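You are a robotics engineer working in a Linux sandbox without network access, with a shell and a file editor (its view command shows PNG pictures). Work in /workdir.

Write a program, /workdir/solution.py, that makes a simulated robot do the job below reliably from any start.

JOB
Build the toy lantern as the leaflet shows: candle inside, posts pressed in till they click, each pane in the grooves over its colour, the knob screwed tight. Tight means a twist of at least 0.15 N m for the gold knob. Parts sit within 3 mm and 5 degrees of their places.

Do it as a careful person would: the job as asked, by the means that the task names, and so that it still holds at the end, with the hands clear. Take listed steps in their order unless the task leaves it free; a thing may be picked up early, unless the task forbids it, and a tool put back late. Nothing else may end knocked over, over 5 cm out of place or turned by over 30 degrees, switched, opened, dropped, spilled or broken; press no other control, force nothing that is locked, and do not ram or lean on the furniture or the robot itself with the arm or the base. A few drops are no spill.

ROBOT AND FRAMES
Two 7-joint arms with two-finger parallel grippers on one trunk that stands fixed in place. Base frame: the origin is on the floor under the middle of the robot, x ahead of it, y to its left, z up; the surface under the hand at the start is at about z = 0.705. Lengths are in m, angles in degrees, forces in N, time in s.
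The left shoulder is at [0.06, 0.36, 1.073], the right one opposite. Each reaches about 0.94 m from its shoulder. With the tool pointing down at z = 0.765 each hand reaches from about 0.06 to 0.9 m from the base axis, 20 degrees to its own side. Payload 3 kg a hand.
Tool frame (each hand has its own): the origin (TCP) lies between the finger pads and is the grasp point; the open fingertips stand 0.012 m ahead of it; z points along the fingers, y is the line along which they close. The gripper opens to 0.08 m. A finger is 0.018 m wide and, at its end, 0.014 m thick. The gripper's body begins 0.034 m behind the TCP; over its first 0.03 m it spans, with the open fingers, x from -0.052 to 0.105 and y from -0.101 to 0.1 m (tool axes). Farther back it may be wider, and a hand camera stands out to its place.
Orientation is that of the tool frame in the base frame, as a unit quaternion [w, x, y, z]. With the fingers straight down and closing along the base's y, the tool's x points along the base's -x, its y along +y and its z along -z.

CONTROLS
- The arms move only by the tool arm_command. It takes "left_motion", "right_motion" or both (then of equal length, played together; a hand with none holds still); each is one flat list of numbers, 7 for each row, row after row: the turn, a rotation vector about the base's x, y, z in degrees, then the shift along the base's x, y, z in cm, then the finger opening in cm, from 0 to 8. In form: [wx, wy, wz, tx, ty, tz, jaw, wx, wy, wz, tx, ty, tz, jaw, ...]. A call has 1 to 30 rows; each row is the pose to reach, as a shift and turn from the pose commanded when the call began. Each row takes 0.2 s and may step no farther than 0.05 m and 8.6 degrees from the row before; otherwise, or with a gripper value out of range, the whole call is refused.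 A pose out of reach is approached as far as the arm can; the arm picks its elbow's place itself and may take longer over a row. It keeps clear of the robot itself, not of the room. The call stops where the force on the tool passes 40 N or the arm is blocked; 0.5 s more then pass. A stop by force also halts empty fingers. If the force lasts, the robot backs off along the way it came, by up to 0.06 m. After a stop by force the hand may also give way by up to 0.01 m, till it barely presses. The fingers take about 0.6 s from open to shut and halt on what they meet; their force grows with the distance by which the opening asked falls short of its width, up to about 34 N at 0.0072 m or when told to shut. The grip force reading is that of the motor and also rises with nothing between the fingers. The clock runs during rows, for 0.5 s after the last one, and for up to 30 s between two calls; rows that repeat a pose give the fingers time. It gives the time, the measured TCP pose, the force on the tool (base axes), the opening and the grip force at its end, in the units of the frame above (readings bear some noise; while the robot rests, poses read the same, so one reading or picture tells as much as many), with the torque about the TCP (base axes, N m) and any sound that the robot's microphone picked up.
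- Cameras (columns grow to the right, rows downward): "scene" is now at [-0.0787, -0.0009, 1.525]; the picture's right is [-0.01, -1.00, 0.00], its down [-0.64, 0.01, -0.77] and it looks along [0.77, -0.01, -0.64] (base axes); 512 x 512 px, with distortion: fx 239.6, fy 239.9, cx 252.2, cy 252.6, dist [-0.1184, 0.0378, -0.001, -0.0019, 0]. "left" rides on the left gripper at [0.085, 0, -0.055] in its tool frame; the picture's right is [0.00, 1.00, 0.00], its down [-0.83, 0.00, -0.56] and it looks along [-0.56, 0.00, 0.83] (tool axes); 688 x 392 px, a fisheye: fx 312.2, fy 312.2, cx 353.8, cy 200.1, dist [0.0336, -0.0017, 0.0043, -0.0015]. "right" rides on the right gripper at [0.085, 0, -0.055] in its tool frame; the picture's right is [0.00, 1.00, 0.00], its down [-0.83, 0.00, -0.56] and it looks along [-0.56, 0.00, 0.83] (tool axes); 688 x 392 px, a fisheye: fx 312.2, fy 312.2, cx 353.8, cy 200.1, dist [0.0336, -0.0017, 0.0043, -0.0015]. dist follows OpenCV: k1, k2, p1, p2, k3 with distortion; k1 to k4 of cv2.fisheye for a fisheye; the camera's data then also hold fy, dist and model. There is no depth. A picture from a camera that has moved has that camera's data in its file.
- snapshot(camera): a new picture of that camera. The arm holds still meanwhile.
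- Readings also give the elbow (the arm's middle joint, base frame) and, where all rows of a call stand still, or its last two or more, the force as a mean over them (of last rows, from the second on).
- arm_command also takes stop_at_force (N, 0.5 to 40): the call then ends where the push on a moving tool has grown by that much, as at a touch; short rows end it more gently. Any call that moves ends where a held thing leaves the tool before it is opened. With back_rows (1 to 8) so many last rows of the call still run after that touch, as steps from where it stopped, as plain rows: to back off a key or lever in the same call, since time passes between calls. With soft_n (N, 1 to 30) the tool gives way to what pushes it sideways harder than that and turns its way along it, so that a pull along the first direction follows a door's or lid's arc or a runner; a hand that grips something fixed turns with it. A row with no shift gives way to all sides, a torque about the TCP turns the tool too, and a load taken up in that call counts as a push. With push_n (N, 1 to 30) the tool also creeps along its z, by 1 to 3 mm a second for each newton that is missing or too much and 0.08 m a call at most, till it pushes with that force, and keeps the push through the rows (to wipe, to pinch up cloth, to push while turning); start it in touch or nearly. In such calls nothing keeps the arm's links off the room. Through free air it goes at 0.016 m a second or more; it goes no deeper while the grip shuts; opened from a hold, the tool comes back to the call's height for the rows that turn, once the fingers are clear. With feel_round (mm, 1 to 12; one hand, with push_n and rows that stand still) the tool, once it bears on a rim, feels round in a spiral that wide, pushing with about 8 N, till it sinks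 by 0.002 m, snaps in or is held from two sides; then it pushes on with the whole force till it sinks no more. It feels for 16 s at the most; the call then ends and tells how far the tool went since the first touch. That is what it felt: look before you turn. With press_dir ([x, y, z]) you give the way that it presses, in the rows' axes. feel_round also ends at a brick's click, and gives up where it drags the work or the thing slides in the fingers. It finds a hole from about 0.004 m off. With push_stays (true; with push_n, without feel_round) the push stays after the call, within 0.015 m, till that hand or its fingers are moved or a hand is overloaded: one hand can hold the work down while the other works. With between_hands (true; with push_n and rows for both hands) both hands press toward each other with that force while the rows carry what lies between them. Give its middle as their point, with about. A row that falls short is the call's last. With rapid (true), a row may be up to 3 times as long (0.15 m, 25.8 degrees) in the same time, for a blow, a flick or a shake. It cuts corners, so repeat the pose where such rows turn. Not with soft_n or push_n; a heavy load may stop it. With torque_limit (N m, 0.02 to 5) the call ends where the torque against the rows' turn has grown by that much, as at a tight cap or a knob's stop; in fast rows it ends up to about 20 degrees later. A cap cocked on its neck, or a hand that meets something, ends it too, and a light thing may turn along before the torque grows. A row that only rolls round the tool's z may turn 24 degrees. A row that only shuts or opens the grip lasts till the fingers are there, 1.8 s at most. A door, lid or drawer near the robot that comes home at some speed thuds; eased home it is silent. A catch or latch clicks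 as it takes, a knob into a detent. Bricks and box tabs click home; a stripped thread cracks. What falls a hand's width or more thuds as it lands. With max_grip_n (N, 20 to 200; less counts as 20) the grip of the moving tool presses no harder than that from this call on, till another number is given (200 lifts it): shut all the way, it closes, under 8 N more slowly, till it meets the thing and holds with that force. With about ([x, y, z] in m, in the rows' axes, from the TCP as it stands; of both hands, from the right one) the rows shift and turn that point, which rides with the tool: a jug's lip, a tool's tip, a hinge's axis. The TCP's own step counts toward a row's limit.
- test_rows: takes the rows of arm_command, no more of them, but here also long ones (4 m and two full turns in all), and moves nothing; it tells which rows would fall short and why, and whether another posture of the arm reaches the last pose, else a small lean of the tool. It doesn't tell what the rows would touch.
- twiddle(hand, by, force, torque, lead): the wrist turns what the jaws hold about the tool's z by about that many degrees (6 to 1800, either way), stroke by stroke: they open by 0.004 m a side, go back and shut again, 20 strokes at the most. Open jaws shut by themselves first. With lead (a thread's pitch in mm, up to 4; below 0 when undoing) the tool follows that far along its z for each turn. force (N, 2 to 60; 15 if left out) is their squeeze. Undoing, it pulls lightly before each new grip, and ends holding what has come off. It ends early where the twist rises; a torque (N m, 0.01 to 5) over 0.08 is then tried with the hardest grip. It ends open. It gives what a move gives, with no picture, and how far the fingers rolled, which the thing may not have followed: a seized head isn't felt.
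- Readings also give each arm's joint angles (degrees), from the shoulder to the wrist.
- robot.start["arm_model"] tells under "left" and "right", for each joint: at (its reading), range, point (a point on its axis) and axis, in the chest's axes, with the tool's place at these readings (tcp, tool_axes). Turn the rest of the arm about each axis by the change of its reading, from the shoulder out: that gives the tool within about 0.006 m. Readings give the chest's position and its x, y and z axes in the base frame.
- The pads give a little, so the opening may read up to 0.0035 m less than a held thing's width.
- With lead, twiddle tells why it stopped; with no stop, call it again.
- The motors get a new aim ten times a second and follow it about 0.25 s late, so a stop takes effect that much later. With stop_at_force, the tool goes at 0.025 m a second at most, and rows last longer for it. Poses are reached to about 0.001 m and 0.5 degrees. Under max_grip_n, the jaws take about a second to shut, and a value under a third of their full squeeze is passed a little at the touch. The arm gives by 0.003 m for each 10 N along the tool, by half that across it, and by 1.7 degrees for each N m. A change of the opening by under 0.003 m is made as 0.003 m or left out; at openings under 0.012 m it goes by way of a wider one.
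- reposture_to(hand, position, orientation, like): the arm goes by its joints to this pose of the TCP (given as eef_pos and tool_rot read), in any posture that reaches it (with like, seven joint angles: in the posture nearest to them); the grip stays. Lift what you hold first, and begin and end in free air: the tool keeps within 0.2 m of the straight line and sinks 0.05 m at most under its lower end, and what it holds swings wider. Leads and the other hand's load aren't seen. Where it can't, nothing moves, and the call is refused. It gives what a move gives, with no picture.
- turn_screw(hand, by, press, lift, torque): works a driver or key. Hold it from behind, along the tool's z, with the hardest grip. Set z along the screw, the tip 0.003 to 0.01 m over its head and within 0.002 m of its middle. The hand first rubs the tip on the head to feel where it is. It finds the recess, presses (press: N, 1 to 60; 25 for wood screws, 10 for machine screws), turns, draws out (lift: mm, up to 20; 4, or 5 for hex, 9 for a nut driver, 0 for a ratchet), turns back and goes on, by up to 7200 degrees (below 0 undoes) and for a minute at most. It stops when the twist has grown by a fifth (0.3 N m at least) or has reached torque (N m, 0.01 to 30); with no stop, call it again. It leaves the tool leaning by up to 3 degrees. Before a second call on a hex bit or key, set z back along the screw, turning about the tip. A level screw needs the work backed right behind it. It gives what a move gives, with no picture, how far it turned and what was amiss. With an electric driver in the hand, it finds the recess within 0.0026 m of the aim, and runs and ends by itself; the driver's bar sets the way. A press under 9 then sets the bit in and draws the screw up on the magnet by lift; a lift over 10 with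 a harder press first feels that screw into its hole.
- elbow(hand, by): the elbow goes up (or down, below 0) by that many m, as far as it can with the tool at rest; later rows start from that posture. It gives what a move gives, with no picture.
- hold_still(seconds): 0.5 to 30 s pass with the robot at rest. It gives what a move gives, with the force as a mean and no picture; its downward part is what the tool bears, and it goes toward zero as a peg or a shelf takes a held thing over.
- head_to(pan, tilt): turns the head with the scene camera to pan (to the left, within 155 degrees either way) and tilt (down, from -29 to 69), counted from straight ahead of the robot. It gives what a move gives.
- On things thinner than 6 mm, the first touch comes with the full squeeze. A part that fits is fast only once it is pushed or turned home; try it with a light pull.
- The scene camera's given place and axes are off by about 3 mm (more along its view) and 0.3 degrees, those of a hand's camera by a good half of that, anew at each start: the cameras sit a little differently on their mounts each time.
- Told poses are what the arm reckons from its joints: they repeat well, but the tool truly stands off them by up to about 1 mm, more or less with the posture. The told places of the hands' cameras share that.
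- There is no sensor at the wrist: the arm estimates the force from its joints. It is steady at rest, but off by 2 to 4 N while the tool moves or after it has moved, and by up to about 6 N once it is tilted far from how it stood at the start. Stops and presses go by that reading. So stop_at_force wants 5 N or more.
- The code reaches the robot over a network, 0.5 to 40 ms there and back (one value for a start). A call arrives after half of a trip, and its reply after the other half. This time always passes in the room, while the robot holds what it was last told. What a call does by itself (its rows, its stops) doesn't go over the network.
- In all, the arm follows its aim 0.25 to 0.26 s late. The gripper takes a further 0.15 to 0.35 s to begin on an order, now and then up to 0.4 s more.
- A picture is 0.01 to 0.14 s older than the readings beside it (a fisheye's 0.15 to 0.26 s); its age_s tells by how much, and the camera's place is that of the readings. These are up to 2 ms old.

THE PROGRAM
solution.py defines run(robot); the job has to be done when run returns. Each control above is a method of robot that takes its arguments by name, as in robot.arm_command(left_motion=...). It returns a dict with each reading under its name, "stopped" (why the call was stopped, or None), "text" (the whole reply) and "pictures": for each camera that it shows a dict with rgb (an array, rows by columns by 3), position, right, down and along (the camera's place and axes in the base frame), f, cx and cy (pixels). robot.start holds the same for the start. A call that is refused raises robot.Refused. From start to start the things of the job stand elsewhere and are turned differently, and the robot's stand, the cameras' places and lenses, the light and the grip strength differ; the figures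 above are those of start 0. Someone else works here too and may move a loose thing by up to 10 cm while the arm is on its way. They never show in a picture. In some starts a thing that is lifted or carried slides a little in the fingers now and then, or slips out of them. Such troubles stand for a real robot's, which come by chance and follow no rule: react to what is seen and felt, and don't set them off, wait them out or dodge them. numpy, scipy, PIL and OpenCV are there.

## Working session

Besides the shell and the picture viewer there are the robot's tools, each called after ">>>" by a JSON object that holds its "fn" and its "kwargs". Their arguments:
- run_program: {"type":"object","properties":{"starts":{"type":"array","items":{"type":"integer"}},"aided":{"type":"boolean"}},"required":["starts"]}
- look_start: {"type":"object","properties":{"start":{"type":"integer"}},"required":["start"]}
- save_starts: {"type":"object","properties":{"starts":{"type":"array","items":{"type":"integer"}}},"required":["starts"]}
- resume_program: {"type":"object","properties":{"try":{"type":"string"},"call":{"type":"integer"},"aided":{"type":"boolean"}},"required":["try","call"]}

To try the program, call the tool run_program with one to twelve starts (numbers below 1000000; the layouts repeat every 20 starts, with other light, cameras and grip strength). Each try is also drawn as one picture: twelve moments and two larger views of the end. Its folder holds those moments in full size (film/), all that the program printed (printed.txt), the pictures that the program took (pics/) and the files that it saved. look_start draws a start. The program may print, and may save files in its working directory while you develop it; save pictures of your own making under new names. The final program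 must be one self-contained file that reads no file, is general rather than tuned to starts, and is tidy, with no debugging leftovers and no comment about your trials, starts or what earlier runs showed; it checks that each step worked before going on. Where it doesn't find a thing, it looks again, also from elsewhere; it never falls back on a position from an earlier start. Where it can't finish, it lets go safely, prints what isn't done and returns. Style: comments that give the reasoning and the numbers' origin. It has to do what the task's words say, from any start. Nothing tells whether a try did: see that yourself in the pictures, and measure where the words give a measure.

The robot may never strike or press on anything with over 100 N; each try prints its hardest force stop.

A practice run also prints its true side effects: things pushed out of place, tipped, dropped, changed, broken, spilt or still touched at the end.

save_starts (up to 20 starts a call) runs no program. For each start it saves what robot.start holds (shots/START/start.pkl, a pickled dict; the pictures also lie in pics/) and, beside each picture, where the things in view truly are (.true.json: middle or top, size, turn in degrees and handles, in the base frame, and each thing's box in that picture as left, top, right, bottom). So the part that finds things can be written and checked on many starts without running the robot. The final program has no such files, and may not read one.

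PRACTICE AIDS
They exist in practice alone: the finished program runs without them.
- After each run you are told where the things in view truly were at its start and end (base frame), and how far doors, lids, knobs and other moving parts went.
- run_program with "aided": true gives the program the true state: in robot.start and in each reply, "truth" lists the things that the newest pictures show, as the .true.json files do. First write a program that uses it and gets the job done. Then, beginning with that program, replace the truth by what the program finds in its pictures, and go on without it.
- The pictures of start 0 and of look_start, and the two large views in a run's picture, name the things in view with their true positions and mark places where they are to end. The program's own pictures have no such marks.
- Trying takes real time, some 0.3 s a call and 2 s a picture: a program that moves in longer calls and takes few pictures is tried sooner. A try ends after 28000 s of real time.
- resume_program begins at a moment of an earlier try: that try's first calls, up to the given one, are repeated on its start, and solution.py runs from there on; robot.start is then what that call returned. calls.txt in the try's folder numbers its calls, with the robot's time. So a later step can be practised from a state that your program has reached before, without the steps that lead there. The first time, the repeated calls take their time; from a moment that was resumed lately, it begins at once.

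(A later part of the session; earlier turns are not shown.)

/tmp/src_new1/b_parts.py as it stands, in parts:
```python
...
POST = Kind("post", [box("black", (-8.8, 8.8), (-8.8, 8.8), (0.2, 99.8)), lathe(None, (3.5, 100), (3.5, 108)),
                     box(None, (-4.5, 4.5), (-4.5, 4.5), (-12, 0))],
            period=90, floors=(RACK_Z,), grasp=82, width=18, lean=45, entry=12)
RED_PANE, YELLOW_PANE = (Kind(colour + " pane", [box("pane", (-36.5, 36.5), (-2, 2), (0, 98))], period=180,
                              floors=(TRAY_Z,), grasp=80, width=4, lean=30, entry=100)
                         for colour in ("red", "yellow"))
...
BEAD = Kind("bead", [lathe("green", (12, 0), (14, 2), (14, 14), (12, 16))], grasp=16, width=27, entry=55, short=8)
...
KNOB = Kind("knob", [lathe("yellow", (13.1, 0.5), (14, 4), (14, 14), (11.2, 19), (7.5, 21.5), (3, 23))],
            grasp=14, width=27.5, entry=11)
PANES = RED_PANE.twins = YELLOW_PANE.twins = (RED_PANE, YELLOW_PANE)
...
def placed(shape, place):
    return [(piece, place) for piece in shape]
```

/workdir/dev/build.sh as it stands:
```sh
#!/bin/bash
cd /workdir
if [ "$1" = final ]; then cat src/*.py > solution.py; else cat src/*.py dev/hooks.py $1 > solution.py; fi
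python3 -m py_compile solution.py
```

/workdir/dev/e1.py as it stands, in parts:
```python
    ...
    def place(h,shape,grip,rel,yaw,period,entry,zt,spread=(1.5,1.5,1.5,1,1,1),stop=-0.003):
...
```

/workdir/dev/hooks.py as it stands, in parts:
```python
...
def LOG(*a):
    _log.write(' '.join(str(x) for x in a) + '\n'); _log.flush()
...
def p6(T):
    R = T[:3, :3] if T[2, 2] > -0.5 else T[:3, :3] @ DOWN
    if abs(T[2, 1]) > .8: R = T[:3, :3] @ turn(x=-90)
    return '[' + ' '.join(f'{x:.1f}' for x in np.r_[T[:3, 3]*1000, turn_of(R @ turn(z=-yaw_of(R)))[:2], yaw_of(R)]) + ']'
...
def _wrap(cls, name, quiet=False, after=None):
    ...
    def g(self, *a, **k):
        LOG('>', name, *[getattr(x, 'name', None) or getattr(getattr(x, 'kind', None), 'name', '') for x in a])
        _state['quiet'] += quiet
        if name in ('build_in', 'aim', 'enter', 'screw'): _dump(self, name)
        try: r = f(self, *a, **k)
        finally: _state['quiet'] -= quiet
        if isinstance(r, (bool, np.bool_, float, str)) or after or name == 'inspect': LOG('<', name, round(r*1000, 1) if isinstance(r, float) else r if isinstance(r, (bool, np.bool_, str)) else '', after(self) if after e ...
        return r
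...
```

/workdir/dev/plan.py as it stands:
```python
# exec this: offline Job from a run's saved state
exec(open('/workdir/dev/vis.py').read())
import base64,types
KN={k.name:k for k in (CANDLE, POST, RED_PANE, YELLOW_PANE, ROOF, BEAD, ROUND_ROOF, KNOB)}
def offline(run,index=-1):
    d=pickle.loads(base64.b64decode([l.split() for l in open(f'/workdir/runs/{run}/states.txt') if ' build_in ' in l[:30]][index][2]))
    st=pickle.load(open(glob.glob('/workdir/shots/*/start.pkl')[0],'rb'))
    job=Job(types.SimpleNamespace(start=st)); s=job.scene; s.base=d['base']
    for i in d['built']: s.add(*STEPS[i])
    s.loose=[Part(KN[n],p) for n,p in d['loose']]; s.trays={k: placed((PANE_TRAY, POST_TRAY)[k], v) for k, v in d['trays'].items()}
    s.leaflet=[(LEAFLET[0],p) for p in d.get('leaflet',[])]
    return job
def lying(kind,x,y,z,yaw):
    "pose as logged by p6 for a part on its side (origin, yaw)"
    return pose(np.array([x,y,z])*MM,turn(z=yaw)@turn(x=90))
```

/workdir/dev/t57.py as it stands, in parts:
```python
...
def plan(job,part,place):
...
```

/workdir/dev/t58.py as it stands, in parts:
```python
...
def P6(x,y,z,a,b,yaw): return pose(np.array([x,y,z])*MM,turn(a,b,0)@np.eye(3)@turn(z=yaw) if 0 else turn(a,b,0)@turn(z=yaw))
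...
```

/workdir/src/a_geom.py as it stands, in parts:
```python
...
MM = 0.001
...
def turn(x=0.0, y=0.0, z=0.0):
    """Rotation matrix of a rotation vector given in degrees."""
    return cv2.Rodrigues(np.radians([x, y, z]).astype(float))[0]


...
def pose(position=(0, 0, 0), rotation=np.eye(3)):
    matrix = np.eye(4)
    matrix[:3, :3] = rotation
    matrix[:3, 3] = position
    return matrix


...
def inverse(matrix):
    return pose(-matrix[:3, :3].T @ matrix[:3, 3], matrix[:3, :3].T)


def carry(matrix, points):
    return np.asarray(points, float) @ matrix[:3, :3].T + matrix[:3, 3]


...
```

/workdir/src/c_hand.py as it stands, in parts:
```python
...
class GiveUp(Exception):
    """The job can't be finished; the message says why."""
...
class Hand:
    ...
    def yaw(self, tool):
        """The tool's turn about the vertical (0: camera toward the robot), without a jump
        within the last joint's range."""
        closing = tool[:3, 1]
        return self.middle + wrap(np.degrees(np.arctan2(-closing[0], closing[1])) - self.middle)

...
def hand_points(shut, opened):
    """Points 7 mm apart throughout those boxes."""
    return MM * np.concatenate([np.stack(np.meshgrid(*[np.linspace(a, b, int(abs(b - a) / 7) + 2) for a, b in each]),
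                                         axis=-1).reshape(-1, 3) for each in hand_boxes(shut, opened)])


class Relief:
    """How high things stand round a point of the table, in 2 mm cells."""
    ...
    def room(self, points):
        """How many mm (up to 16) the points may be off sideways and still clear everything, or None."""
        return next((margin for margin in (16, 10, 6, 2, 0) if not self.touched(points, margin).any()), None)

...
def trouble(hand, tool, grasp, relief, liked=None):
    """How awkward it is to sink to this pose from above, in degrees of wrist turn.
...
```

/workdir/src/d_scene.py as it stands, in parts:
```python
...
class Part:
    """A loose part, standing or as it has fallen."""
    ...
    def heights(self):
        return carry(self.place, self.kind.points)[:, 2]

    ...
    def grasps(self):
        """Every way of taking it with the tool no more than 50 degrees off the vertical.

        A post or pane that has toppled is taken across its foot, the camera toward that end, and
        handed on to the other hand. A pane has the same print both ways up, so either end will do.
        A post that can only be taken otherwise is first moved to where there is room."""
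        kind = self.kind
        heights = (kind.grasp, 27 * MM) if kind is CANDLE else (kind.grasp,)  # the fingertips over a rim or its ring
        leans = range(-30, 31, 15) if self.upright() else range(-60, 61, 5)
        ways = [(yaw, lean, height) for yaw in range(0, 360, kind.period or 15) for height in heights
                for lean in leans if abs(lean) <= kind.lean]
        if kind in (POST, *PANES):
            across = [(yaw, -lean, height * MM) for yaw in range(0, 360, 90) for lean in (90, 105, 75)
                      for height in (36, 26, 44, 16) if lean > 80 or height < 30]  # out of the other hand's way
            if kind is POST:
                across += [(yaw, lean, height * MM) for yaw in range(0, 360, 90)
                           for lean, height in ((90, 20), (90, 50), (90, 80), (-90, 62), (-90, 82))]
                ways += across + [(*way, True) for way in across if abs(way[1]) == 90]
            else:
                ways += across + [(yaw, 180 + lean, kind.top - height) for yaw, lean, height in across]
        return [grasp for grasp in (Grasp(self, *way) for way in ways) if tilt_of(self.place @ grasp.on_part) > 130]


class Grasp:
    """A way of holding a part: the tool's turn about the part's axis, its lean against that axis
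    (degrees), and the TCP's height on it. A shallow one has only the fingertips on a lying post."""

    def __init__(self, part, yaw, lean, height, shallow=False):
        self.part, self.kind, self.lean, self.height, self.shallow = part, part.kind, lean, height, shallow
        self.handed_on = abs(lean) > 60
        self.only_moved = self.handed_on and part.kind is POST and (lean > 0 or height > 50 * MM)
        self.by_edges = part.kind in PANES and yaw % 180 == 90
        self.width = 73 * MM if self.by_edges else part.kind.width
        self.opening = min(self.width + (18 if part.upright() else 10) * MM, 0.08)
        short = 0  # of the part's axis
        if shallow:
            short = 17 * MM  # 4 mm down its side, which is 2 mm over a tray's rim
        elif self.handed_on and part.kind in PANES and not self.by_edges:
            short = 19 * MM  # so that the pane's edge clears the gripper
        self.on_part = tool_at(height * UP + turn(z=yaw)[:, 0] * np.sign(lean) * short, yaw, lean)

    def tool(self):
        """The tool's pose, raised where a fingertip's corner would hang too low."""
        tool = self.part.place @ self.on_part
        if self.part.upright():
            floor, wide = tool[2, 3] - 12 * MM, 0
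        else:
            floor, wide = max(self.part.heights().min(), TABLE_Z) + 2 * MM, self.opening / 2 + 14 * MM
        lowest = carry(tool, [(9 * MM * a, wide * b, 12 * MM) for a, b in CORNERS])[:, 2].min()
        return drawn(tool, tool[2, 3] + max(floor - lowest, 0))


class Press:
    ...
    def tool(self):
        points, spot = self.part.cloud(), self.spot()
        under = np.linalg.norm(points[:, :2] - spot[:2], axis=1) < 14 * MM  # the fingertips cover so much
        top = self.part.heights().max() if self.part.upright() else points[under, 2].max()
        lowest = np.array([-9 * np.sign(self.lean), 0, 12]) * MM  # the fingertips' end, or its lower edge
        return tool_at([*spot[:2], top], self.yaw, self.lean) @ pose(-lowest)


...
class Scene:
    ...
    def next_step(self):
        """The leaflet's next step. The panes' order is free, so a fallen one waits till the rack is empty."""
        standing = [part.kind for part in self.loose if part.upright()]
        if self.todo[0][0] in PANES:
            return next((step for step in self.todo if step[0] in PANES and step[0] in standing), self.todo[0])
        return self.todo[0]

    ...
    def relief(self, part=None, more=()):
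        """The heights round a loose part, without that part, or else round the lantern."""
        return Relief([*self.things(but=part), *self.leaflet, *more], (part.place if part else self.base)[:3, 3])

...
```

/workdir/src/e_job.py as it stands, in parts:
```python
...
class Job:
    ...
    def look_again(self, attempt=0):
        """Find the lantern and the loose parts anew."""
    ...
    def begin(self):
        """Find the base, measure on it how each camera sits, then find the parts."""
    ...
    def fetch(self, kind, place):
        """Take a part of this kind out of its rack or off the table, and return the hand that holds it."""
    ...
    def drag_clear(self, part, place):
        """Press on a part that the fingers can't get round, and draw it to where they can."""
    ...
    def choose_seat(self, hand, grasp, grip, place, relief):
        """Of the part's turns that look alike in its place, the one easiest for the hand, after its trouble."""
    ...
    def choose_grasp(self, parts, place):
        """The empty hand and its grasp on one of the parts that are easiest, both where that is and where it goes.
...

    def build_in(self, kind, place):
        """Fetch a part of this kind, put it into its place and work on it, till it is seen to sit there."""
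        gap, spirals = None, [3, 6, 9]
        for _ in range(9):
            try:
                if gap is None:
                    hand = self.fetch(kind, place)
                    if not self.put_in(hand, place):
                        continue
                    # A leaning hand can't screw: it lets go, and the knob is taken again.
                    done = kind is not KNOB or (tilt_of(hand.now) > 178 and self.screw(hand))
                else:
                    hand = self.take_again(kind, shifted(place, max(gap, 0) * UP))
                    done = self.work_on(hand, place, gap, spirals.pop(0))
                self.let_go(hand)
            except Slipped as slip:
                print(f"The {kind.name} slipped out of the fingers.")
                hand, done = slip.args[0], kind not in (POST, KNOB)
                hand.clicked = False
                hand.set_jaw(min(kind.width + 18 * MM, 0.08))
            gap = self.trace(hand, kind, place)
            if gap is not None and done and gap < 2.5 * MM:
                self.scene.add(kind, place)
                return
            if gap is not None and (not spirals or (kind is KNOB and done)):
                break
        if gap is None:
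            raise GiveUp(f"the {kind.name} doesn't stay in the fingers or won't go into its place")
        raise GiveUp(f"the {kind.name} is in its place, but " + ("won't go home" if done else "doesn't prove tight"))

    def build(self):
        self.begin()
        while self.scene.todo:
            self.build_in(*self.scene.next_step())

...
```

```bash
cd /workdir; cat dev/t58.py; cat dev/resume.py; ls runs/058_start574; python3 dev/brief.py -q runs/058_start574 runs/058_start577 2>&1 | head -40
```

```text
# replay drag planning on the stuck states of run 053
exec(open('/workdir/dev/plan.py').read())
import time
def case(run,kind,place,base,keep=lambda p:True):
    job=offline(run); s=job.scene; s.base=pose([base[0]*MM,base[1]*MM,BASE_Z],turn(z=base[2]))
    old=[p for p in s.loose if p.kind is kind]; s.loose.remove(old[0]) if len(old)==1 else s.loose.remove(min(old,key=lambda p:apart(p.place,place)))
    part=Part(kind,place); s.loose.append(part)
    st=[p for k,p in s.todo if k is kind][0]
    return job,part,st
def P6(x,y,z,a,b,yaw): return pose(np.array([x,y,z])*MM,turn(a,b,0)@np.eye(3)@turn(z=yaw) if 0 else turn(a,b,0)@turn(z=yaw))
CASES={'551a':('053_start551',POST,lying(POST,673.4,-26.6,713.8,-126.4),(609.6,-85.2,-42.5)),
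 '551b':('053_start551',POST,lying(POST,700.1,-20.1,713.8,-124.4),(609.6,-85.2,-42.5)),
 '551c':('053_start551',POST,lying(POST,647.3,-14.2,713.8,-121.8),(609.6,-85.2,-42.5)),
 '554a':('053_start554',POST,lying(POST,587.9,-3.6,713.8,69.1),(618.8,-113.9,-42.1)),
 '554c':('053_start554',POST,lying(POST,574.8,-1.7,713.8,69.8),(618.8,-113.9,-42.1)),
 '557':('053_start557',RED_PANE,P6(653.3,-142.1,721.8,19,12.9,123.4)@pose(rotation=turn(x=90)),(606,-67.2,-56.5)),
 '556':('053_start556',KNOB,P6(413.6,10.8,705,0,0,0),(487.3,36.1,-80.7)),
 '559':('053_start559',KNOB,P6(631.1,-166.8,710,0,0,0),(717.6,-76.9,7.3))}
if __name__=='__main__':
  for name,c in CASES.items():
    if sys.argv[1:] and name not in sys.argv[1:]: continue
    job,part,st=case(*c); s=job.scene
    log=[]
    job.sight=lambda h,p:(log.append((h.name,p.yaw,p.lean,p.along,np.round(p.tool()[:3,3]*1e3).tolist())),True)[1]
    for h in job.hands:
        h.sink=lambda *a,**k:True; h.go=lambda *a,**k:True; h.drag=lambda way:log.append(np.round(way[:2]*1e3).tolist())
    cg=job.choose_grasp
    def cg2(parts,place):
        r=cg(parts,place); log.append((len(parts),r[1] and (r[1].lean,round(r[1].height*1e3),r[1].shallow,r[1].only_moved))); return r
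    job.choose_grasp=cg2
    t=time.time(); g=job.choose_grasp([part],st)[1]
    if not g: job.drag_clear(part,st)
    print(name,np.round((part.place@part.kind.middle)[:3,3]*1e3),log,round(time.time()-t,1))
# usage: resume.py run call  -> builds solution.py that goes on from the state saved at that call (build_in states)
import sys,subprocess
run,call=sys.argv[1:3]
L=[l.split() for l in open(f'/workdir/runs/{run}/states.txt')]
print([(l[0],l[1]) for l in L if l[1]=='build_in'])
l=[l for l in L if l[0]==call][0]
extra=open(sys.argv[3]).read() if len(sys.argv)>3 else ''
import glob,json,pickle,base64,io,os,numpy as np
from PIL import Image
d=f'/workdir/runs/{run}'; views=[json.loads(x) for x in open(d+'/views.txt')]; M={v[1]:v[3] for v in views}
fs=[f for f in sorted(glob.glob(d+'/pics/*.png'),key=lambda f:int(os.path.basename(f).split('_')[0])) if not os.path.basename(f).startswith('000')]
P=[]
for v,f in list(zip(views,fs))[:8]:
    b=io.BytesIO(); Image.open(f).convert('RGB').save(b,'JPEG',quality=95,subsampling=0); P.append((json.load(open(f[:-4]+'.json')),b.getvalue(),v[2],M[v[1]]))
first=[x for x in L if x[1]=='build_in'][0][2]
extra=f"_FIRST = {base64.b64encode(pickle.dumps(P)).decode()!r}\n_FIRST_STATE = {first!r}\n"+extra
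open('/workdir/dev/r.py','w').write(f"\nJob.begin = lambda self: _restore(self, {l[2]!r})\n_STATE = {l[2]!r}\n"+extra)
subprocess.run(['/workdir/dev/build.sh','dev/r.py'])
calls.txt
film
film.png
fits.txt
log.txt
pics
printed.txt
solution.py
states.txt
truth.txt
views.txt
== runs/058_start574
Traceback (most recent call last):
  File "/workdir/dev/brief.py", line 5, in <module>
    steps=open(f'/workdir/runs/{run}/log.txt').read().split('> build_in ')[1:]
          ~~~~^^^^^^^^^^^^^^^^^^^^^^^^^^^^^^^^
FileNotFoundError: [Errno 2] No such file or directory: '/workdir/runs/runs/058_start574/log.txt'
```

```bash
cd /workdir; cat > dev/t60.py <<'EOF'
exec(open('/workdir/dev/plan.py').read())
for run,kind in (('058_start574',BEAD),('058_start577',BEAD),('058_start577',KNOB)):
    idx={BEAD:10,KNOB:12}[kind]
    job=offline(run,idx); s=job.scene
    part=[p for p in s.loose if p.kind is kind][0]; place=[p for k,p in s.todo if k is kind][0]
    print(run,kind.name,p6(part.place),'base',p6(s.base),'trays',[p6(v[0][1]) for v in s.trays.values()],'loose',[(p.kind.name,p6(p.place)) for p in s.loose])
    rel=s.relief(part); out=[]
    for h in job.hands:
        for g in part.grasps():
            t=g.tool(); P=carry(t,hand_points(g.width,g.opening))
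            out.append((trouble(h,t,g,rel),h.name,round(h.yaw(t)),g.lean,rel.room(P),job.choose_seat(h,g,inverse(t)@part.place,place,s.relief())[0] if trouble(h,t,g,rel)<1e4 else None))
    for o in sorted(out,key=lambda o:o[0])[:6]: print('  ',o)
EOF
python3 dev/t60.py; for r in 574 577; do cat runs/058_start$r/printed.txt; done
```

```text
058_start574 bead [432.75 206.29 709.92   0.     0.     0.  ] base [ 616.52 -116.25  728.47    0.04   -0.05  -42.25] trays [array([603.4 , 154.66, 705.  ,   0.  ,   0.  ,  -5.94]), array([ 540.71, -310.22,  705.  ,    0.  ,    0.  ,    0.38])] loose [('bead', array([432.75, 206.29, 709.92,   0.  ,   0.  ,   0.  ])), ('round roof', array([ 619.54, -445.51,  709.21,    0.  ,    0.  ,    0.  ])), ('knob', array([538.65, 254.44, 709.74,   0.  ,   0.  ,   0.  ]))]
   (np.float64(5186.25), 'left', 0, -15, 0, np.float64(323.8207500127121))
   (np.float64(5186.25), 'right', 0, -15, 0, np.float64(329.17547832755037))
   (np.float64(5316.25), 'left', -180, 15, 0, np.float64(363.32514869933874))
   (np.float64(5316.25), 'right', 180, 15, 0, np.float64(327.83343063005987))
   (np.float64(6276.6244197816695), 'left', 0, -30, 0, np.float64(507.6113553875859))
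   (np.float64(6276.6244197816695), 'right', 0, -30, 0, np.float64(513.0129355022415))
058_start577 bead [430.52 114.19 709.89   0.     0.     0.  ] base [604.43 -64.68 728.78  -0.03   0.04 -55.7 ] trays [array([603.37, 232.31, 705.  ,   0.  ,   0.  ,  -3.52]), array([ 541.43, -248.85,  705.  ,    0.  ,    0.  ,   -3.13])] loose [('bead', array([430.52, 114.19, 709.89,   0.  ,   0.  ,   0.  ])), ('round roof', array([ 622.51, -359.38,  709.28,    0.  ,    0.  ,    0.  ])), ('knob', array([430.26, 308.98, 710.02,   0.  ,   0.  ,   0.  ]))]
   (np.float64(inf), 'left', 0, -30, None, None)
   (np.float64(inf), 'left', 0, -15, None, None)
   (np.float64(inf), 'left', 0, 0, None, None)
   (np.float64(inf), 'left', 0, 15, None, None)
   (np.float64(inf), 'left', 0, 30, None, None)
   (np.float64(inf), 'left', 15, -30, None, None)
058_start577 knob [430.11 309.62 710.11   0.     0.     0.  ] base [604.41 -64.65 728.68  -0.13   0.06 -55.68] trays [array([603.37, 232.31, 705.  ,   0.  ,   0.  ,  -3.52]), array([ 541.43, -248.85,  705.  ,    0.  ,    0.  ,   -3.13])] loose [('knob', array([430.11, 309.62, 710.11,   0.  ,   0.  ,   0.  ]))]
   (np.float64(7248.556099208885), 'left', 0, -30, 0, np.float64(772.4946307651832))
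   (np.float64(7248.556099208885), 'right', 0, -30, 0, np.float64(761.1440499115677))
   (np.float64(7378.556099208885), 'left', -180, 30, 0, np.float64(747.2578337991024))
   (np.float64(7378.556099208885), 'right', 180, 30, 0, np.float64(897.2578337991023))
   (np.float64(inf), 'left', 0, -15, None, None)
   (np.float64(inf), 'left', 0, 0, None, None)
There is no room to grip the bead: it is drawn clear.
Looking for the bead again.
The lantern is built and its knob is tight.
There is no room to grip the bead: it is drawn clear.
Looking for the bead again.
There is no room to grip the knob: it is drawn clear.
Looking for the knob again.
There is no room to grip the knob: it is drawn clear.
Looking for the knob again.
The lantern is built and its knob is tight.
```

```bash
cd /workdir; cat >> dev/t60.py <<'EOF'
    groups={'lantern':placed(s.lantern,s.base),'trays':sum(s.trays.values(),[]),'leaflet':s.leaflet}
    R={k:Relief(v,part.place[:3,3]) for k,v in groups.items()}
    print('leaflet',[p6(p) for _,p in s.leaflet])
    for g in part.grasps():
        t=g.tool(); P=carry(t,hand_points(g.width,g.opening))
        if g.lean==0 and round(job.hands[0].yaw(t))%45==0: print('   ',round(job.hands[0].yaw(t)),{k:r.room(P) for k,r in R.items()})
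EOF
python3 dev/t60.py | grep -v np.float; cat dev/crop.py; python3 dev/crop.py /tmp/c.png 058_start574:433,206,715 058_start577:430,114,715 058_start577:430,309,715
```

```text
058_start574 bead [432.75 206.29 709.92   0.     0.     0.  ] base [ 616.52 -116.25  728.47    0.04   -0.05  -42.25] trays [array([603.4 , 154.66, 705.  ,   0.  ,   0.  ,  -5.94]), array([ 540.71, -310.22,  705.  ,    0.  ,    0.  ,    0.38])] loose [('bead', array([432.75, 206.29, 709.92,   0.  ,   0.  ,   0.  ])), ('round roof', array([ 619.54, -445.51,  709.21,    0.  ,    0.  ,    0.  ])), ('knob', array([538.65, 254.44, 709.74,   0.  ,   0.  ,   0.  ]))]
leaflet [array([765.01,  63.84, 705.  ,   0.  ,   0.  ,   2.49])]
    0 {'lantern': 16, 'trays': None, 'leaflet': 16}
    45 {'lantern': 16, 'trays': None, 'leaflet': 16}
    90 {'lantern': 16, 'trays': None, 'leaflet': 16}
    -225 {'lantern': 16, 'trays': None, 'leaflet': 16}
    -180 {'lantern': 16, 'trays': None, 'leaflet': 16}
    -135 {'lantern': 16, 'trays': None, 'leaflet': 16}
    -90 {'lantern': 16, 'trays': None, 'leaflet': 16}
    -45 {'lantern': 16, 'trays': None, 'leaflet': 16}
058_start577 bead [430.52 114.19 709.89   0.     0.     0.  ] base [604.43 -64.68 728.78  -0.03   0.04 -55.7 ] trays [array([603.37, 232.31, 705.  ,   0.  ,   0.  ,  -3.52]), array([ 541.43, -248.85,  705.  ,    0.  ,    0.  ,   -3.13])] loose [('bead', array([430.52, 114.19, 709.89,   0.  ,   0.  ,   0.  ])), ('round roof', array([ 622.51, -359.38,  709.28,    0.  ,    0.  ,    0.  ])), ('knob', array([430.26, 308.98, 710.02,   0.  ,   0.  ,   0.  ]))]
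leaflet [array([775.15, 124.27, 705.  ,   0.  ,   0.  ,   5.02])]
    0 {'lantern': 16, 'trays': None, 'leaflet': 16}
    45 {'lantern': 16, 'trays': None, 'leaflet': 16}
    90 {'lantern': 16, 'trays': None, 'leaflet': 16}
    -225 {'lantern': 16, 'trays': None, 'leaflet': 16}
    -180 {'lantern': 16, 'trays': None, 'leaflet': 16}
    -135 {'lantern': 16, 'trays': None, 'leaflet': 16}
    -90 {'lantern': 16, 'trays': None, 'leaflet': 16}
    -45 {'lantern': 16, 'trays': None, 'leaflet': 16}
058_start577 knob [430.11 309.62 710.11   0.     0.     0.  ] base [604.41 -64.65 728.68  -0.13   0.06 -55.68] trays [array([603.37, 232.31, 705.  ,   0.  ,   0.  ,  -3.52]), array([ 541.43, -248.85,  705.  ,    0.  ,    0.  ,   -3.13])] loose [('knob', array([430.11, 309.62, 710.11,   0.  ,   0.  ,   0.  ]))]
leaflet [array([775.15, 124.27, 705.  ,   0.  ,   0.  ,   5.02])]
    0 {'lantern': 16, 'trays': None, 'leaflet': 16}
    45 {'lantern': 16, 'trays': None, 'leaflet': 16}
    90 {'lantern': 16, 'trays': None, 'leaflet': 16}
    -225 {'lantern': 16, 'trays': None, 'leaflet': 16}
    -180 {'lantern': 16, 'trays': None, 'leaflet': 16}
    -135 {'lantern': 16, 'trays': None, 'leaflet': 16}
    -90 {'lantern': 16, 'trays': None, 'leaflet': 16}
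    -45 {'lantern': 16, 'trays': None, 'leaflet': 16}
# crop.py out.png RUN:x,y,z[:lastview] ... -> best survey view near the end, cropped round that point
exec(open('/workdir/dev/vis.py').read())
ims=[]
for a in sys.argv[2:]:
    run,p,*l=a.split(':'); p=np.array(eval(p)); n=int(l[0]) if l else len(open(f'/workdir/runs/{run}/views.txt').readlines())
    V=[v for v in runviews(run,range(n-11,n+1)).values() if not v.hidden(p[None],())[0] and v.eye[2]>1.0] 
    v=min(V,key=lambda v:np.linalg.norm(v.project(p)-[344,130]))
    # rectified top view at the point's height: x up, y left
    s=np.linspace(.13,-.13,390); g=np.dstack(np.meshgrid(p[0]+s,p[1]+s,[p[2]],indexing='ij')).reshape(390,390,3)
    im=np.clip(sample(v.rgb,v.project(g))**.8*150,0,255).astype(np.uint8); cv2.putText(im,run[-12:],(4,14),0,.5,(255,255,255)); ims.append(im)
save(sys.argv[1],ims,4)
```

View /tmp/c.png

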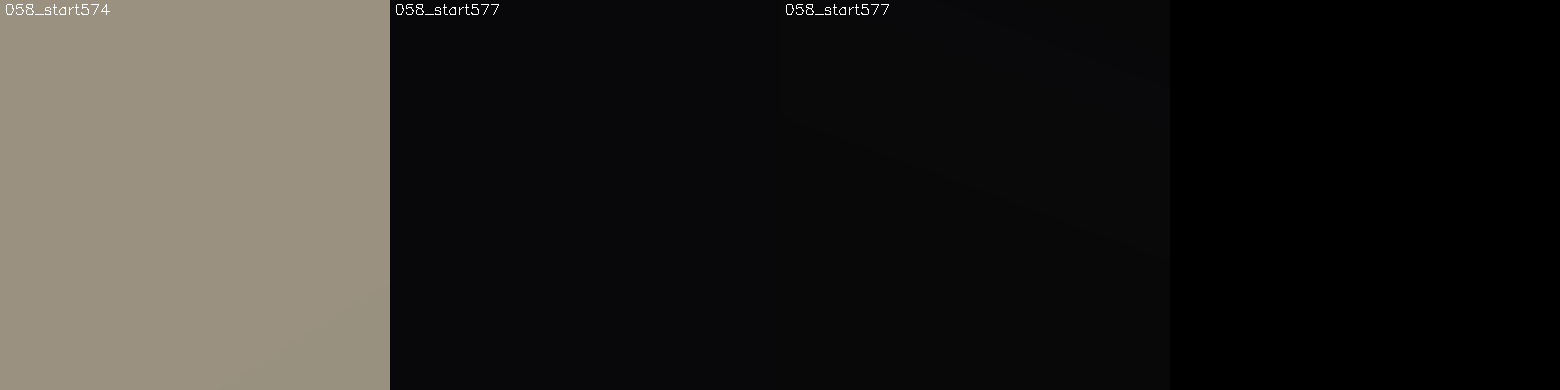

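```bash
cd /workdir; python3 dev/crop.py /tmp/c2.png 058_start574:.433,.206,.715:12 058_start577:.430,.114,.715:12 058_start577:.430,.309,.715:12
```

```text
(no output)
```

View /tmp/c2.png

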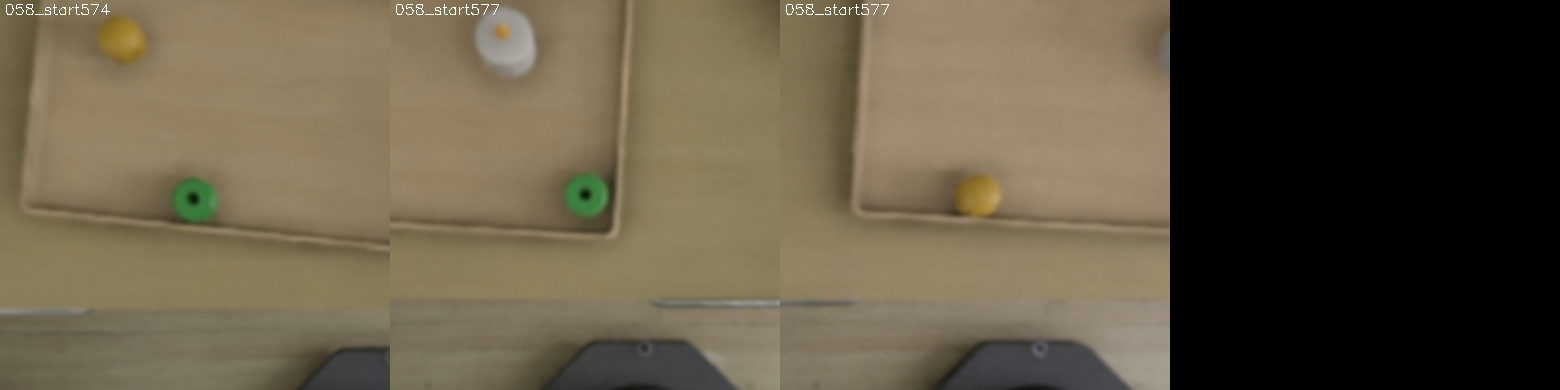

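```bash
cd /workdir; awk '/> build_in/{n++} {a[n]=a[n] "\n" $0} END{print a[n]}' runs/058_start579/log.txt | grep -E '^(>|<)|NOREACH|refine' | cut -c1-330 | head -70; cat runs/058_start579/printed.txt
```

```text
> build_in red pane 
> fetch red pane 
> sight right red pane
   refine red pane [45] [613.5 -248.3 709.6 0.0 1.7 88.7] d [2.3 -0.2 -0.4 0.4 -0.0 -0.7] 0.99
   refine red pane [45, 46] [613.2 -248.4 709.6 0.0 1.8 88.7] d [-0.2 0.3 0.0 0.2 -0.0 -0.0] 1.00
< sight True 
> grip right red pane
< grip True 
> lift right 
> aim right 
> trace right red pane 
> survey 
> find_lantern 
< find_lantern True [716.4 -77.4 728.3 0.0 0.0 6.2]
> find_parts 
< find_parts True red pane[601.0 -278.6 714.9 153.8 -65.2 157.2]FALLEN yellow pane[673.6 -250.6 709.8 0.0 1.7 89.3] yellow pane[554.1 -248.2 709.6 -0.0 -0.5 88.9] square roof[584.9 -392.1 708.1 0.0 0.0 -1.1] bead[625.7 318.9 709.7 0.0 0.0 0.0] round roof[720.5 -385.9 709.5 0.0 0.0 0.0] knob[528.5 175.5 709.8 0.0 0.0 0.0] trays 2
> study red pane
   refine red pane [55, 56, 57] [601.5 -277.9 713.3 152.8 -65.6 157.0] d [-0.2 1.4 -1.2 0.8 0.5 1.5] 0.97
< study True 
> fetch red pane 
> drag_clear red pane 
> survey 
> find_lantern 
< find_lantern True [716.1 -77.4 728.5 0.0 0.0 6.2]
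> find_parts 
< find_parts True red pane[600.5 -278.5 714.5 -15.7 2.3 -22.1]FALLEN yellow pane[673.1 -250.6 709.8 0.0 1.7 89.3] yellow pane[553.9 -249.1 709.8 -0.0 -0.4 89.3] square roof[584.5 -391.8 709.7 0.0 0.0 -1.1] bead[625.6 318.8 709.7 0.0 0.0 0.0] round roof[720.2 -386.0 709.7 0.0 0.0 0.0] knob[528.7 175.3 709.7 0.0 0.0 0.0] trays 2
> study red pane
   refine red pane [66, 67, 68] [601.5 -278.0 713.4 -14.0 1.6 -23.0] d [0.7 -0.9 -1.1 1.9 -0.9 -0.1] 0.97
< study True 
> drag_clear red pane 
> survey 
> find_lantern 
< find_lantern True [716.1 -77.1 728.7 0.0 0.0 6.3]
> find_parts 
< find_parts True red pane[600.9 -278.3 715.2 151.3 -66.2 156.5]FALLEN yellow pane[674.3 -250.3 710.0 0.0 1.1 89.5] yellow pane[553.6 -248.5 709.5 -0.0 -0.2 89.1] square roof[584.6 -391.7 709.5 0.0 0.0 -0.9] bead[625.5 318.4 709.9 0.0 0.0 0.0] round roof[721.9 -387.8 705.6 0.0 0.0 0.0] knob[528.4 175.4 710.2 0.0 0.0 0.0] trays 2
> study red pane
   refine red pane [77, 78, 79] [601.2 -278.1 714.0 152.8 -65.0 157.2] d [-0.2 1.1 -0.6 -1.0 -0.2 2.1] 0.97
< study True 
> drag_clear red pane 
> sight right red pane
< sight True 
> survey 
> find_lantern 
< find_lantern True [716.2 -77.3 728.5 0.0 0.0 6.2]
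> find_parts 
< find_parts True red pane[600.7 -278.6 714.5 150.3 -64.8 156.9]FALLEN yellow pane[673.7 -250.6 709.9 0.0 1.6 89.2] yellow pane[553.8 -248.7 709.5 -0.0 -0.5 89.2] square roof[584.7 -392.5 707.5 0.0 0.0 -0.8] bead[625.6 319.1 709.7 0.0 0.0 0.0] round roof[721.1 -386.7 706.5 0.0 0.0 0.0] knob[528.5 175.6 709.9 0.0 0.0 0.0] trays 2
> study red pane
   refine red pane [88, 89, 90] [601.5 -277.9 713.1 152.6 -65.4 157.1] d [-0.4 1.1 -1.4 -2.3 0.1 1.0] 0.97
< study True 
> drag_clear red pane 
> survey 
> find_lantern 
< find_lantern True [716.2 -77.1 728.5 0.0 0.0 6.2]
> find_parts 
< find_parts True red pane[601.0 -278.3 715.4 154.4 -65.2 157.2]FALLEN yellow pane[673.5 -250.8 709.8 0.0 1.6 89.4] yellow pane[554.2 -248.6 709.7 -0.0 -0.5 89.5] square roof[584.8 -392.1 707.8 0.0 0.0 -1.0] bead[625.5 318.8 709.8 0.0 0.0 0.0] round roof[720.6 -385.8 709.6 0.0 0.0 0.0] knob[528.5 175.6 709.8 0.0 0.0 0.0] trays 2
> study red pane
   refine red pane [99, 100, 101] [601.5 -278.2 713.5 153.5 -65.7 157.1] d [-0.3 1.7 -0.7 0.6 0.6 1.7] 0.97
< study True 
> drag_clear red pane 
> survey 
> find_lantern 
< find_lantern True [716.4 -77.2 728.8 0.0 0.0 6.2]
> find_parts 
< find_parts True red pane[601.8 -278.2 715.5 155.1 -66.4 156.9]FALLEN yellow pane[674.1 -251.0 710.0 -0.0 1.6 90.0] yellow pane[553.6 -248.6 709.5 0.0 0.1 89.3] square roof[585.1 -392.1 709.2 0.0 0.0 -0.9] bead[625.7 318.7 710.0 0.0 0.0 0.0] round roof[721.0 -385.9 709.6 0.0 0.0 0.0] knob[528.3 175.4 710.3 0.0 0.0 0.0] trays 2
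> study red pane
   refine red pane [110, 111, 112] [602.2 -278.1 712.4 153.1 -66.8 156.7] d [-0.3 3.0 -0.8 1.5 1.0 3.7] 0.97
< study True 
> drag_clear red pane 
> survey 
> find_lantern 
The red pane slipped out of the fingers.
The red pane is not seen in its place: looking for it.
There is no room to grip the red pane: it is drawn clear.
Looking for the red pane again.
There is no room to grip the red pane: it is drawn clear.
Looking for the red pane again.
There is no room to grip the red pane: it is drawn clear.
Looking for the red pane again.
There is no room to grip the red pane: it is drawn clear.
Looking for the red pane again.
There is no room to grip the red pane: it is drawn clear.
Looking for the red pane again.
There is no room to grip the red pane: it is drawn clear.
Looking for the red pane again.
There is no room to grip the red pane: it is drawn clear.
Looking for the red pane again.
There is no room to grip the red pane: it is drawn clear.
Looking for the red pane again.
Looking for the red pane again.
There is no room to grip the red pane: it is drawn clear.
Looking for the red pane again.
There is no room to grip the red pane: it is drawn clear.
Looking for the red pane again.
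Looking for the red pane again.
Not finished: no red pane could be found and picked up. Not built in: red pane, yellow pane, yellow pane, square roof, bead, round roof, knob.
```

```bash
cd /workdir; cat > dev/t61.py <<'EOF'
__name__='x'; exec(open('/workdir/dev/t58.py').read())
PL=P6(601.5,-278,713.4,-14,1.6,-23)@pose(rotation=turn(x=90))
for drop in (0,1):
    job=offline('058_start579'); s=job.scene
    s.loose=[p for p in s.loose if p.kind is not RED_PANE and not (drop and p.kind is YELLOW_PANE)]
    part=Part(RED_PANE,PL); s.loose.append(part); st=[p for k,p in s.todo if k is RED_PANE][0]
    print('middle',(part.place@part.kind.middle)[:3,3],'heights',part.heights().min(),part.heights().max())
    rel=s.relief(part)
    for g in part.grasps():
        t=g.tool(); P=carry(t,hand_points(g.width,g.opening)); r=rel.room(P)
        if r is not None: print('  grasp',g.lean,round(g.height*1e3),g.by_edges,r,[round(trouble(h,t,g,rel)) for h in job.hands])
    log=[]
    job.sight=lambda h,p:(log.append((h.name,p.yaw,p.lean,p.along,np.round(p.tool()[:3,3]*1e3).tolist())),True)[1]
    for h in job.hands:
        h.sink=lambda *a,**k:True; h.go=lambda *a,**k:True; h.drag=lambda way:log.append(np.round(way[:2]*1e3).tolist())
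    cg=job.choose_grasp
    def cg2(parts,place):
        r=cg(parts,place); log.append((len(parts),r[1] and (r[1].lean,round(r[1].height*1e3),r[1].shallow,r[1].only_moved))); return r
    job.choose_grasp=cg2
    t=time.time(); g=job.choose_grasp([part],st)[1]
    if not g: job.drag_clear(part,st)
    print(drop,log,round(time.time()-t,1))
EOF
python3 dev/t61.py; python3 dev/crop.py /tmp/c2.png 058_start579:.581,-.321,.726
```

```text
middle [ 0.58251471 -0.32170003  0.72483968] heights 0.7089392320056948 0.7407401253837497
0 [(1, None)] 0.5
middle [ 0.58251471 -0.32170003  0.72483968] heights 0.7089392320056948 0.7407401253837497
1 [(1, None), ('right', 60, 0, 0, [583.0, -322.0, 741.0]), (0, None)] 0.5
```

View /tmp/c2.png

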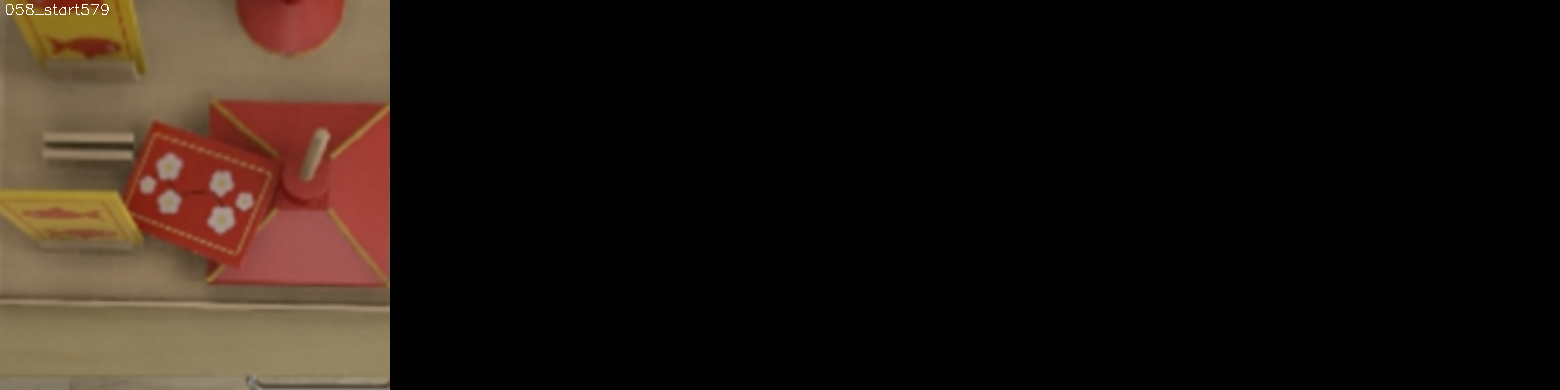

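```bash
cd /workdir; python3 - <<'EOF'
import re
p='src/d_scene.py'; s=open(p).read()
old=s[s.index("            if kind is POST:\n                across +="):s.index("        return [grasp for grasp in (Grasp")]
new='''            if kind is POST:
                across += [(yaw, lean, height * MM) for yaw in range(0, 360, 90)
                           for lean, height in ((90, 20), (90, 50), (90, 80), (-90, 62), (-90, 82))]
            else:
                across += [(yaw, 180 + lean, kind.top - height) for yaw, lean, height in across]
            ways += across + [(*way, True) for way in across if abs(way[1]) == 90 and (kind is POST or way[0] % 180)]
'''
s=s.replace(old,new)
s=s.replace('''A shallow one has only the fingertips on a lying post."""''','''A shallow one has only the fingertips on a lying part."""''')
s=s.replace('''        if shallow:
            short = 17 * MM  # 4 mm down its side, which is 2 mm over a tray's rim
''','''        if shallow:  # 4 mm down a post's side, which is 2 mm over a tray's rim; halfway down a pane's edge
            short = (17 if part.kind is POST else 12) * MM
''')
open(p,'w').write(s)
EOF
python3 dev/t61.py
```

```text
middle [ 0.58251471 -0.32170003  0.72483968] heights 0.7089392320056948 0.7407401253837497
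0 [(1, None)] 0.6
middle [ 0.58251471 -0.32170003  0.72483968] heights 0.7089392320056948 0.7407401253837497
  grasp -90 44 True 2 [6982, 1773]
  grasp 90 54 True 0 [11695, 5193]
1 [(1, (-90, 44, True, False))] 0.1
```

```bash
cd /workdir; python3 - <<'EOF'
p='src/d_scene.py'; s=open(p).read()
old='''        ways = [(yaw, lean, height) for yaw in range(0, 360, kind.period or 15) for height in heights
                for lean in leans if abs(lean) <= kind.lean]
'''
new='''        ways = [(yaw, lean, height) for height in heights for lean in leans if abs(lean) <= kind.lean
                for yaw in range(0, 360, kind.period or (15 if lean else 5))]  # finely, to fit along a rim
'''
assert old in s
open(p,'w').write(s.replace(old,new))
p='src/e_job.py'; s=open(p).read()
old=s[s.index("    def build_in(self, kind, place):"):s.index("                    hand = self.fetch(kind, place)")]
new='''    def build_in(self):
        """Fetch the next part, put it into its place and work on it, till it is seen to sit there."""
        gap, spirals = None, [3, 6, 9]
        for _ in range(9):
            try:
                if gap is None:
                    kind, place = self.scene.next_step()
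'''
s=s.replace(old,new).replace("self.build_in(*self.scene.next_step())","self.build_in()")
open(p,'w').write(s)
p='dev/hooks.py'; s=open(p).read()
s=s.replace("""        LOG('>', name, *[getattr(x, 'name', None) or getattr(getattr(x, 'kind', None), 'name', '') for x in a])
""","""        LOG('>', name, *[getattr(x, 'name', None) or getattr(getattr(x, 'kind', None), 'name', '') for x in (self.scene.next_step() if name == 'build_in' else a)])
""")
open(p,'w').write(s)
EOF
python3 dev/t60.py | grep -E 'np.float|^058' | cut -c1-110; cat dev/e10.py dev/e11.py; grep -n build_in dev/*.py | grep -v hooks | cut -c1-140
```

```text
058_start574 bead [432.75 206.29 709.92   0.     0.     0.  ] base [ 616.52 -116.25  728.47    0.04   -0.05  -
   (np.float64(420.0), 'left', -5, 0, 2, np.float64(167.86973610280123))
   (np.float64(430.0), 'right', -5, 0, 2, np.float64(163.361450359036))
   (np.float64(550.000017075473), 'right', 175, 0, 2, np.float64(163.36145035927325))
   (np.float64(560.000017075473), 'left', -185, 0, 2, np.float64(167.86973610309755))
   (np.float64(5015.0), 'left', -10, 0, 0, np.float64(163.36146022629467))
   (np.float64(5035.0), 'right', -10, 0, 0, np.float64(162.86973984165104))
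058_start577 bead [430.52 114.19 709.89   0.     0.     0.  ] base [604.43 -64.68 728.78  -0.03   0.04 -55.7 ]
   (np.float64(inf), 'left', 0, -30, None, None)
   (np.float64(inf), 'left', 15, -30, None, None)
   (np.float64(inf), 'left', 30, -30, None, None)
   (np.float64(inf), 'left', 45, -30, None, None)
   (np.float64(inf), 'left', 60, -30, None, None)
   (np.float64(inf), 'left', 75, -30, None, None)
058_start577 knob [430.11 309.62 710.11   0.     0.     0.  ] base [604.41 -64.65 728.68  -0.13   0.06 -55.68]
   (np.float64(5020.0), 'left', -5, 0, 0, np.float64(167.08501173502228))
   (np.float64(5032.354310988683), 'right', -5, 0, 0, np.float64(167.08502768129435))
   (np.float64(5152.354328064156), 'right', 175, 0, 0, np.float64(167.08502768139817))
   (np.float64(5160.000017075473), 'left', -185, 0, 0, np.float64(167.08501173512616))
   (np.float64(7248.556099208885), 'left', 0, -30, 0, np.float64(772.4946307651832))
   (np.float64(7248.556099208885), 'right', 0, -30, 0, np.float64(761.1440499115677))

# whole job with forced drops (each step with chance CHANCE[kind], once)
import random
CHANCE = {'candle': .3, 'post': .5, 'red pane': .6, 'yellow pane': .6, 'square roof': .3, 'bead': .3, 'round roof': .3, 'knob': .4}
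_aim2 = Job.aim
_seen, _rng = set(), []
def _aim_drop(job, hand, place):
    if not _rng: _rng.append(random.Random(int(abs(job.scene.base[0, 3]) * 1e7)))
    rng = _rng[0]
    if id(place) not in _seen:
        _seen.add(id(place))
        if rng.random() < CHANCE[hand.holds.kind.name]:
            other = job.hands[hand is job.hands[0]]; job.park(other)
            target = job.scene.base @ place @ inverse(hand.grip)
            z = job.cruise(hand, hand.now)
            way = [at_height(hand.now, z), hand.eased(at_height(pose(target[:3, 3], hand.now[:3, :3]), z))]
            poses = hand.line(hand.now, way[0], 0.04); up = len(poses); poses += hand.line(way[0], way[1], 0.04)
            k = rng.randrange(1, up + 2) if rng.random() < 0.9 else rng.randrange(2, len(poses))
            poses = poses[:k + 4][:30]
            rows = []
            for i, each in enumerate(poses):
                rows += [*turn_of(each[:3, :3] @ hand.now[:3, :3].T), *(100 * (each[:3, 3] - hand.now[:3, 3])), 100 * min(hand.width + 0.008, 0.08) if i >= k - 1 else 0]
            LOG('DROP', hand.holds.kind.name, 'at row', k, 'of', up)
            hand.take_in(hand.robot.arm_command(**{hand.name + '_motion': [round(float(v), 4) for v in rows]}))
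            hand.set_jaw(0)
    return _aim2(job, hand, place)
Job.aim = _aim_drop

# resumed later than the saved state: look again first, and build only the next step or two
_b0 = Job.build
def _b1(job):
    job.begin(); job.look_again()
    job.build_in(*job.scene.next_step())
Job.build = _b1
_la, _n = Job.look_again, []
def _la2(job, *a):
    _n.append(1)
    if len(_n) > 8: raise GiveUp('dev: enough')
    return _la(job, *a)
Job.look_again = _la2
dev/brief.py:5:    steps=open(f'/workdir/runs/{run}/log.txt').read().split('> build_in ')[1:]
dev/e11.py:6:    job.build_in(*job.scene.next_step())
dev/gripdata.py:19:        if l.startswith('> build_in'): kind=l[11:].strip(); step+=1; k=0
dev/plan.py:6:    d=pickle.loads(base64.b64decode([l.split() for l in open(f'/workdir/runs/{run}/states.txt') if ' build_in ' in l[:30]][ind
dev/r.py:11:    job.build_in(*job.scene.next_step())
dev/resume.py:1:# usage: resume.py run call  -> builds solution.py that goes on from the state saved at that call (build_in states)
dev/resume.py:5:print([(l[0],l[1]) for l in L if l[1]=='build_in'])
dev/resume.py:15:first=[x for x in L if x[1]=='build_in'][0][2]
dev/story.py:5:    for s in open(f'/workdir/runs/{run}/log.txt').read().split('> build_in ')[1:]:
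dev/t42.py:8:    if '> begin' not in log or '> build_in knob' not in log: continue
dev/t42.py:9:    s=log[log.index('> build_in knob'):]
dev/t42.py:23:    i=max(k for k,x in enumerate(S) if x[1]=='build_in'); st=pickle.loads(base64.b64decode(next(x for x in S[i:] if x[1]=='aim
dev/t45.py:7:    if '> build_in knob' not in log: continue
dev/t45.py:8:    s=log[log.index('> build_in knob'):]
dev/t45.py:15:    i=max(k for k,x in enumerate(S) if x[1]=='build_in'); st=pickle.loads(base64.b64decode(next(x for x in S[i:] if x[1]=='ent
dev/t51.py:19:        if l.startswith('> build_in'): began=True
dev/t52.py:8:    for blk in re.split(r'(?=> build_in )',log)[1:]:
```

```bash
cd /workdir; sed -i 's/job.build_in(\*job.scene.next_step())/job.build_in()/' dev/e11.py; cat > dev/e12.py <<'EOF'

# resumed later than the saved state: look again first, and build the panes only
def _b1(job):
    job.begin(); job.look_again()
    while job.scene.todo[0][0] in PANES: job.build_in()
Job.build = _b1
_la, _n = Job.look_again, []
def _la2(job, *a):
    _n.append(1)
    if len(_n) > 8: raise GiveUp('dev: enough')
    return _la(job, *a)
Job.look_again = _la2
EOF
awk '{print $1,$2}' runs/058_start579/states.txt | tail -4; awk '/> build_in/{n++} {a[n]=a[n] "\n" $0} END{print a[n]}' runs/058_start579/log.txt | grep -n -B3 -A6 '> trace' | cut -c1-200
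```

```text
190 aim
196 enter
205 build_in
216 aim
20-> aim right 
21-    c218 t320 r [615.8 -249.1 937.7 0.4 1.9 88.5] F 0.8 -1.3 -2.5 Tz 0.02 w 0.0 row 4 (right hand): the held thing left the tool   G 24.7 E 136 J -19 16 31 121 -10 47 -70
22-    c219 t321 r [615.8 -249.0 937.9 0.4 1.9 88.5] F 0.8 -1.1 -0.9 Tz 0.1 w 22.0    G 0.0 E 136 J -19 16 31 121 -10 47 -70
23:> trace right red pane 
24-> survey 
25-    c221 t325 r [460.0 -120.2 1020.0 -0.3 15.1 0.3] F 2.1 -0.3 -2.4 Tz -0.25 w 79.9    G 0.0 E 139 J -6 -4 34 128 9 69 23
26-    c224 t327 r [659.4 -120.3 1019.5 0.2 15.1 -0.1] F 2.7 -0.2 -1.9 Tz 0.0 w 79.9    G 0.0 E 131 J -1 31 28 84 -8 82 27
27-    c227 t330 r [658.7 -419.5 1020.4 -0.1 15.1 -0.1] F 2.4 1.0 -2.9 Tz 0.08 w 79.9    G 0.1 E 134 J -22 22 20 95 -8 79 0
28-    c230 t332 r [460.1 -419.5 1019.9 0.0 15.2 -0.1] F 2.3 0.7 -2.1 Tz -0.06 w 79.9    G 0.1 E 140 J -29 -13 21 138 2 70 -10
29-    c233 t335 l [460.1 120.3 1019.5 0.2 15.2 -0.1] F -1.2 0.2 -1.3 Tz 0.1 w 79.9    G 0.0 E 139 J 34 -3 -6 128 7 69 25
```

```bash
cd /workdir; python3 dev/resume.py 058_start579 205 dev/e12.py; sed -n '217,223p' runs/058_start579/calls.txt | cut -c1-150
```

```text
[('46', 'build_in'), ('72', 'build_in'), ('98', 'build_in'), ('125', 'build_in'), ('153', 'build_in'), ('177', 'build_in'), ('205', 'build_in')]
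217 318.7 s test_rows
218 320.0 s arm_command
219 320.9 s arm_command
220 320.9 s test_rows
221 324.9 s arm_command
222 324.9 s snapshot
223 325.0 s test_rows
```

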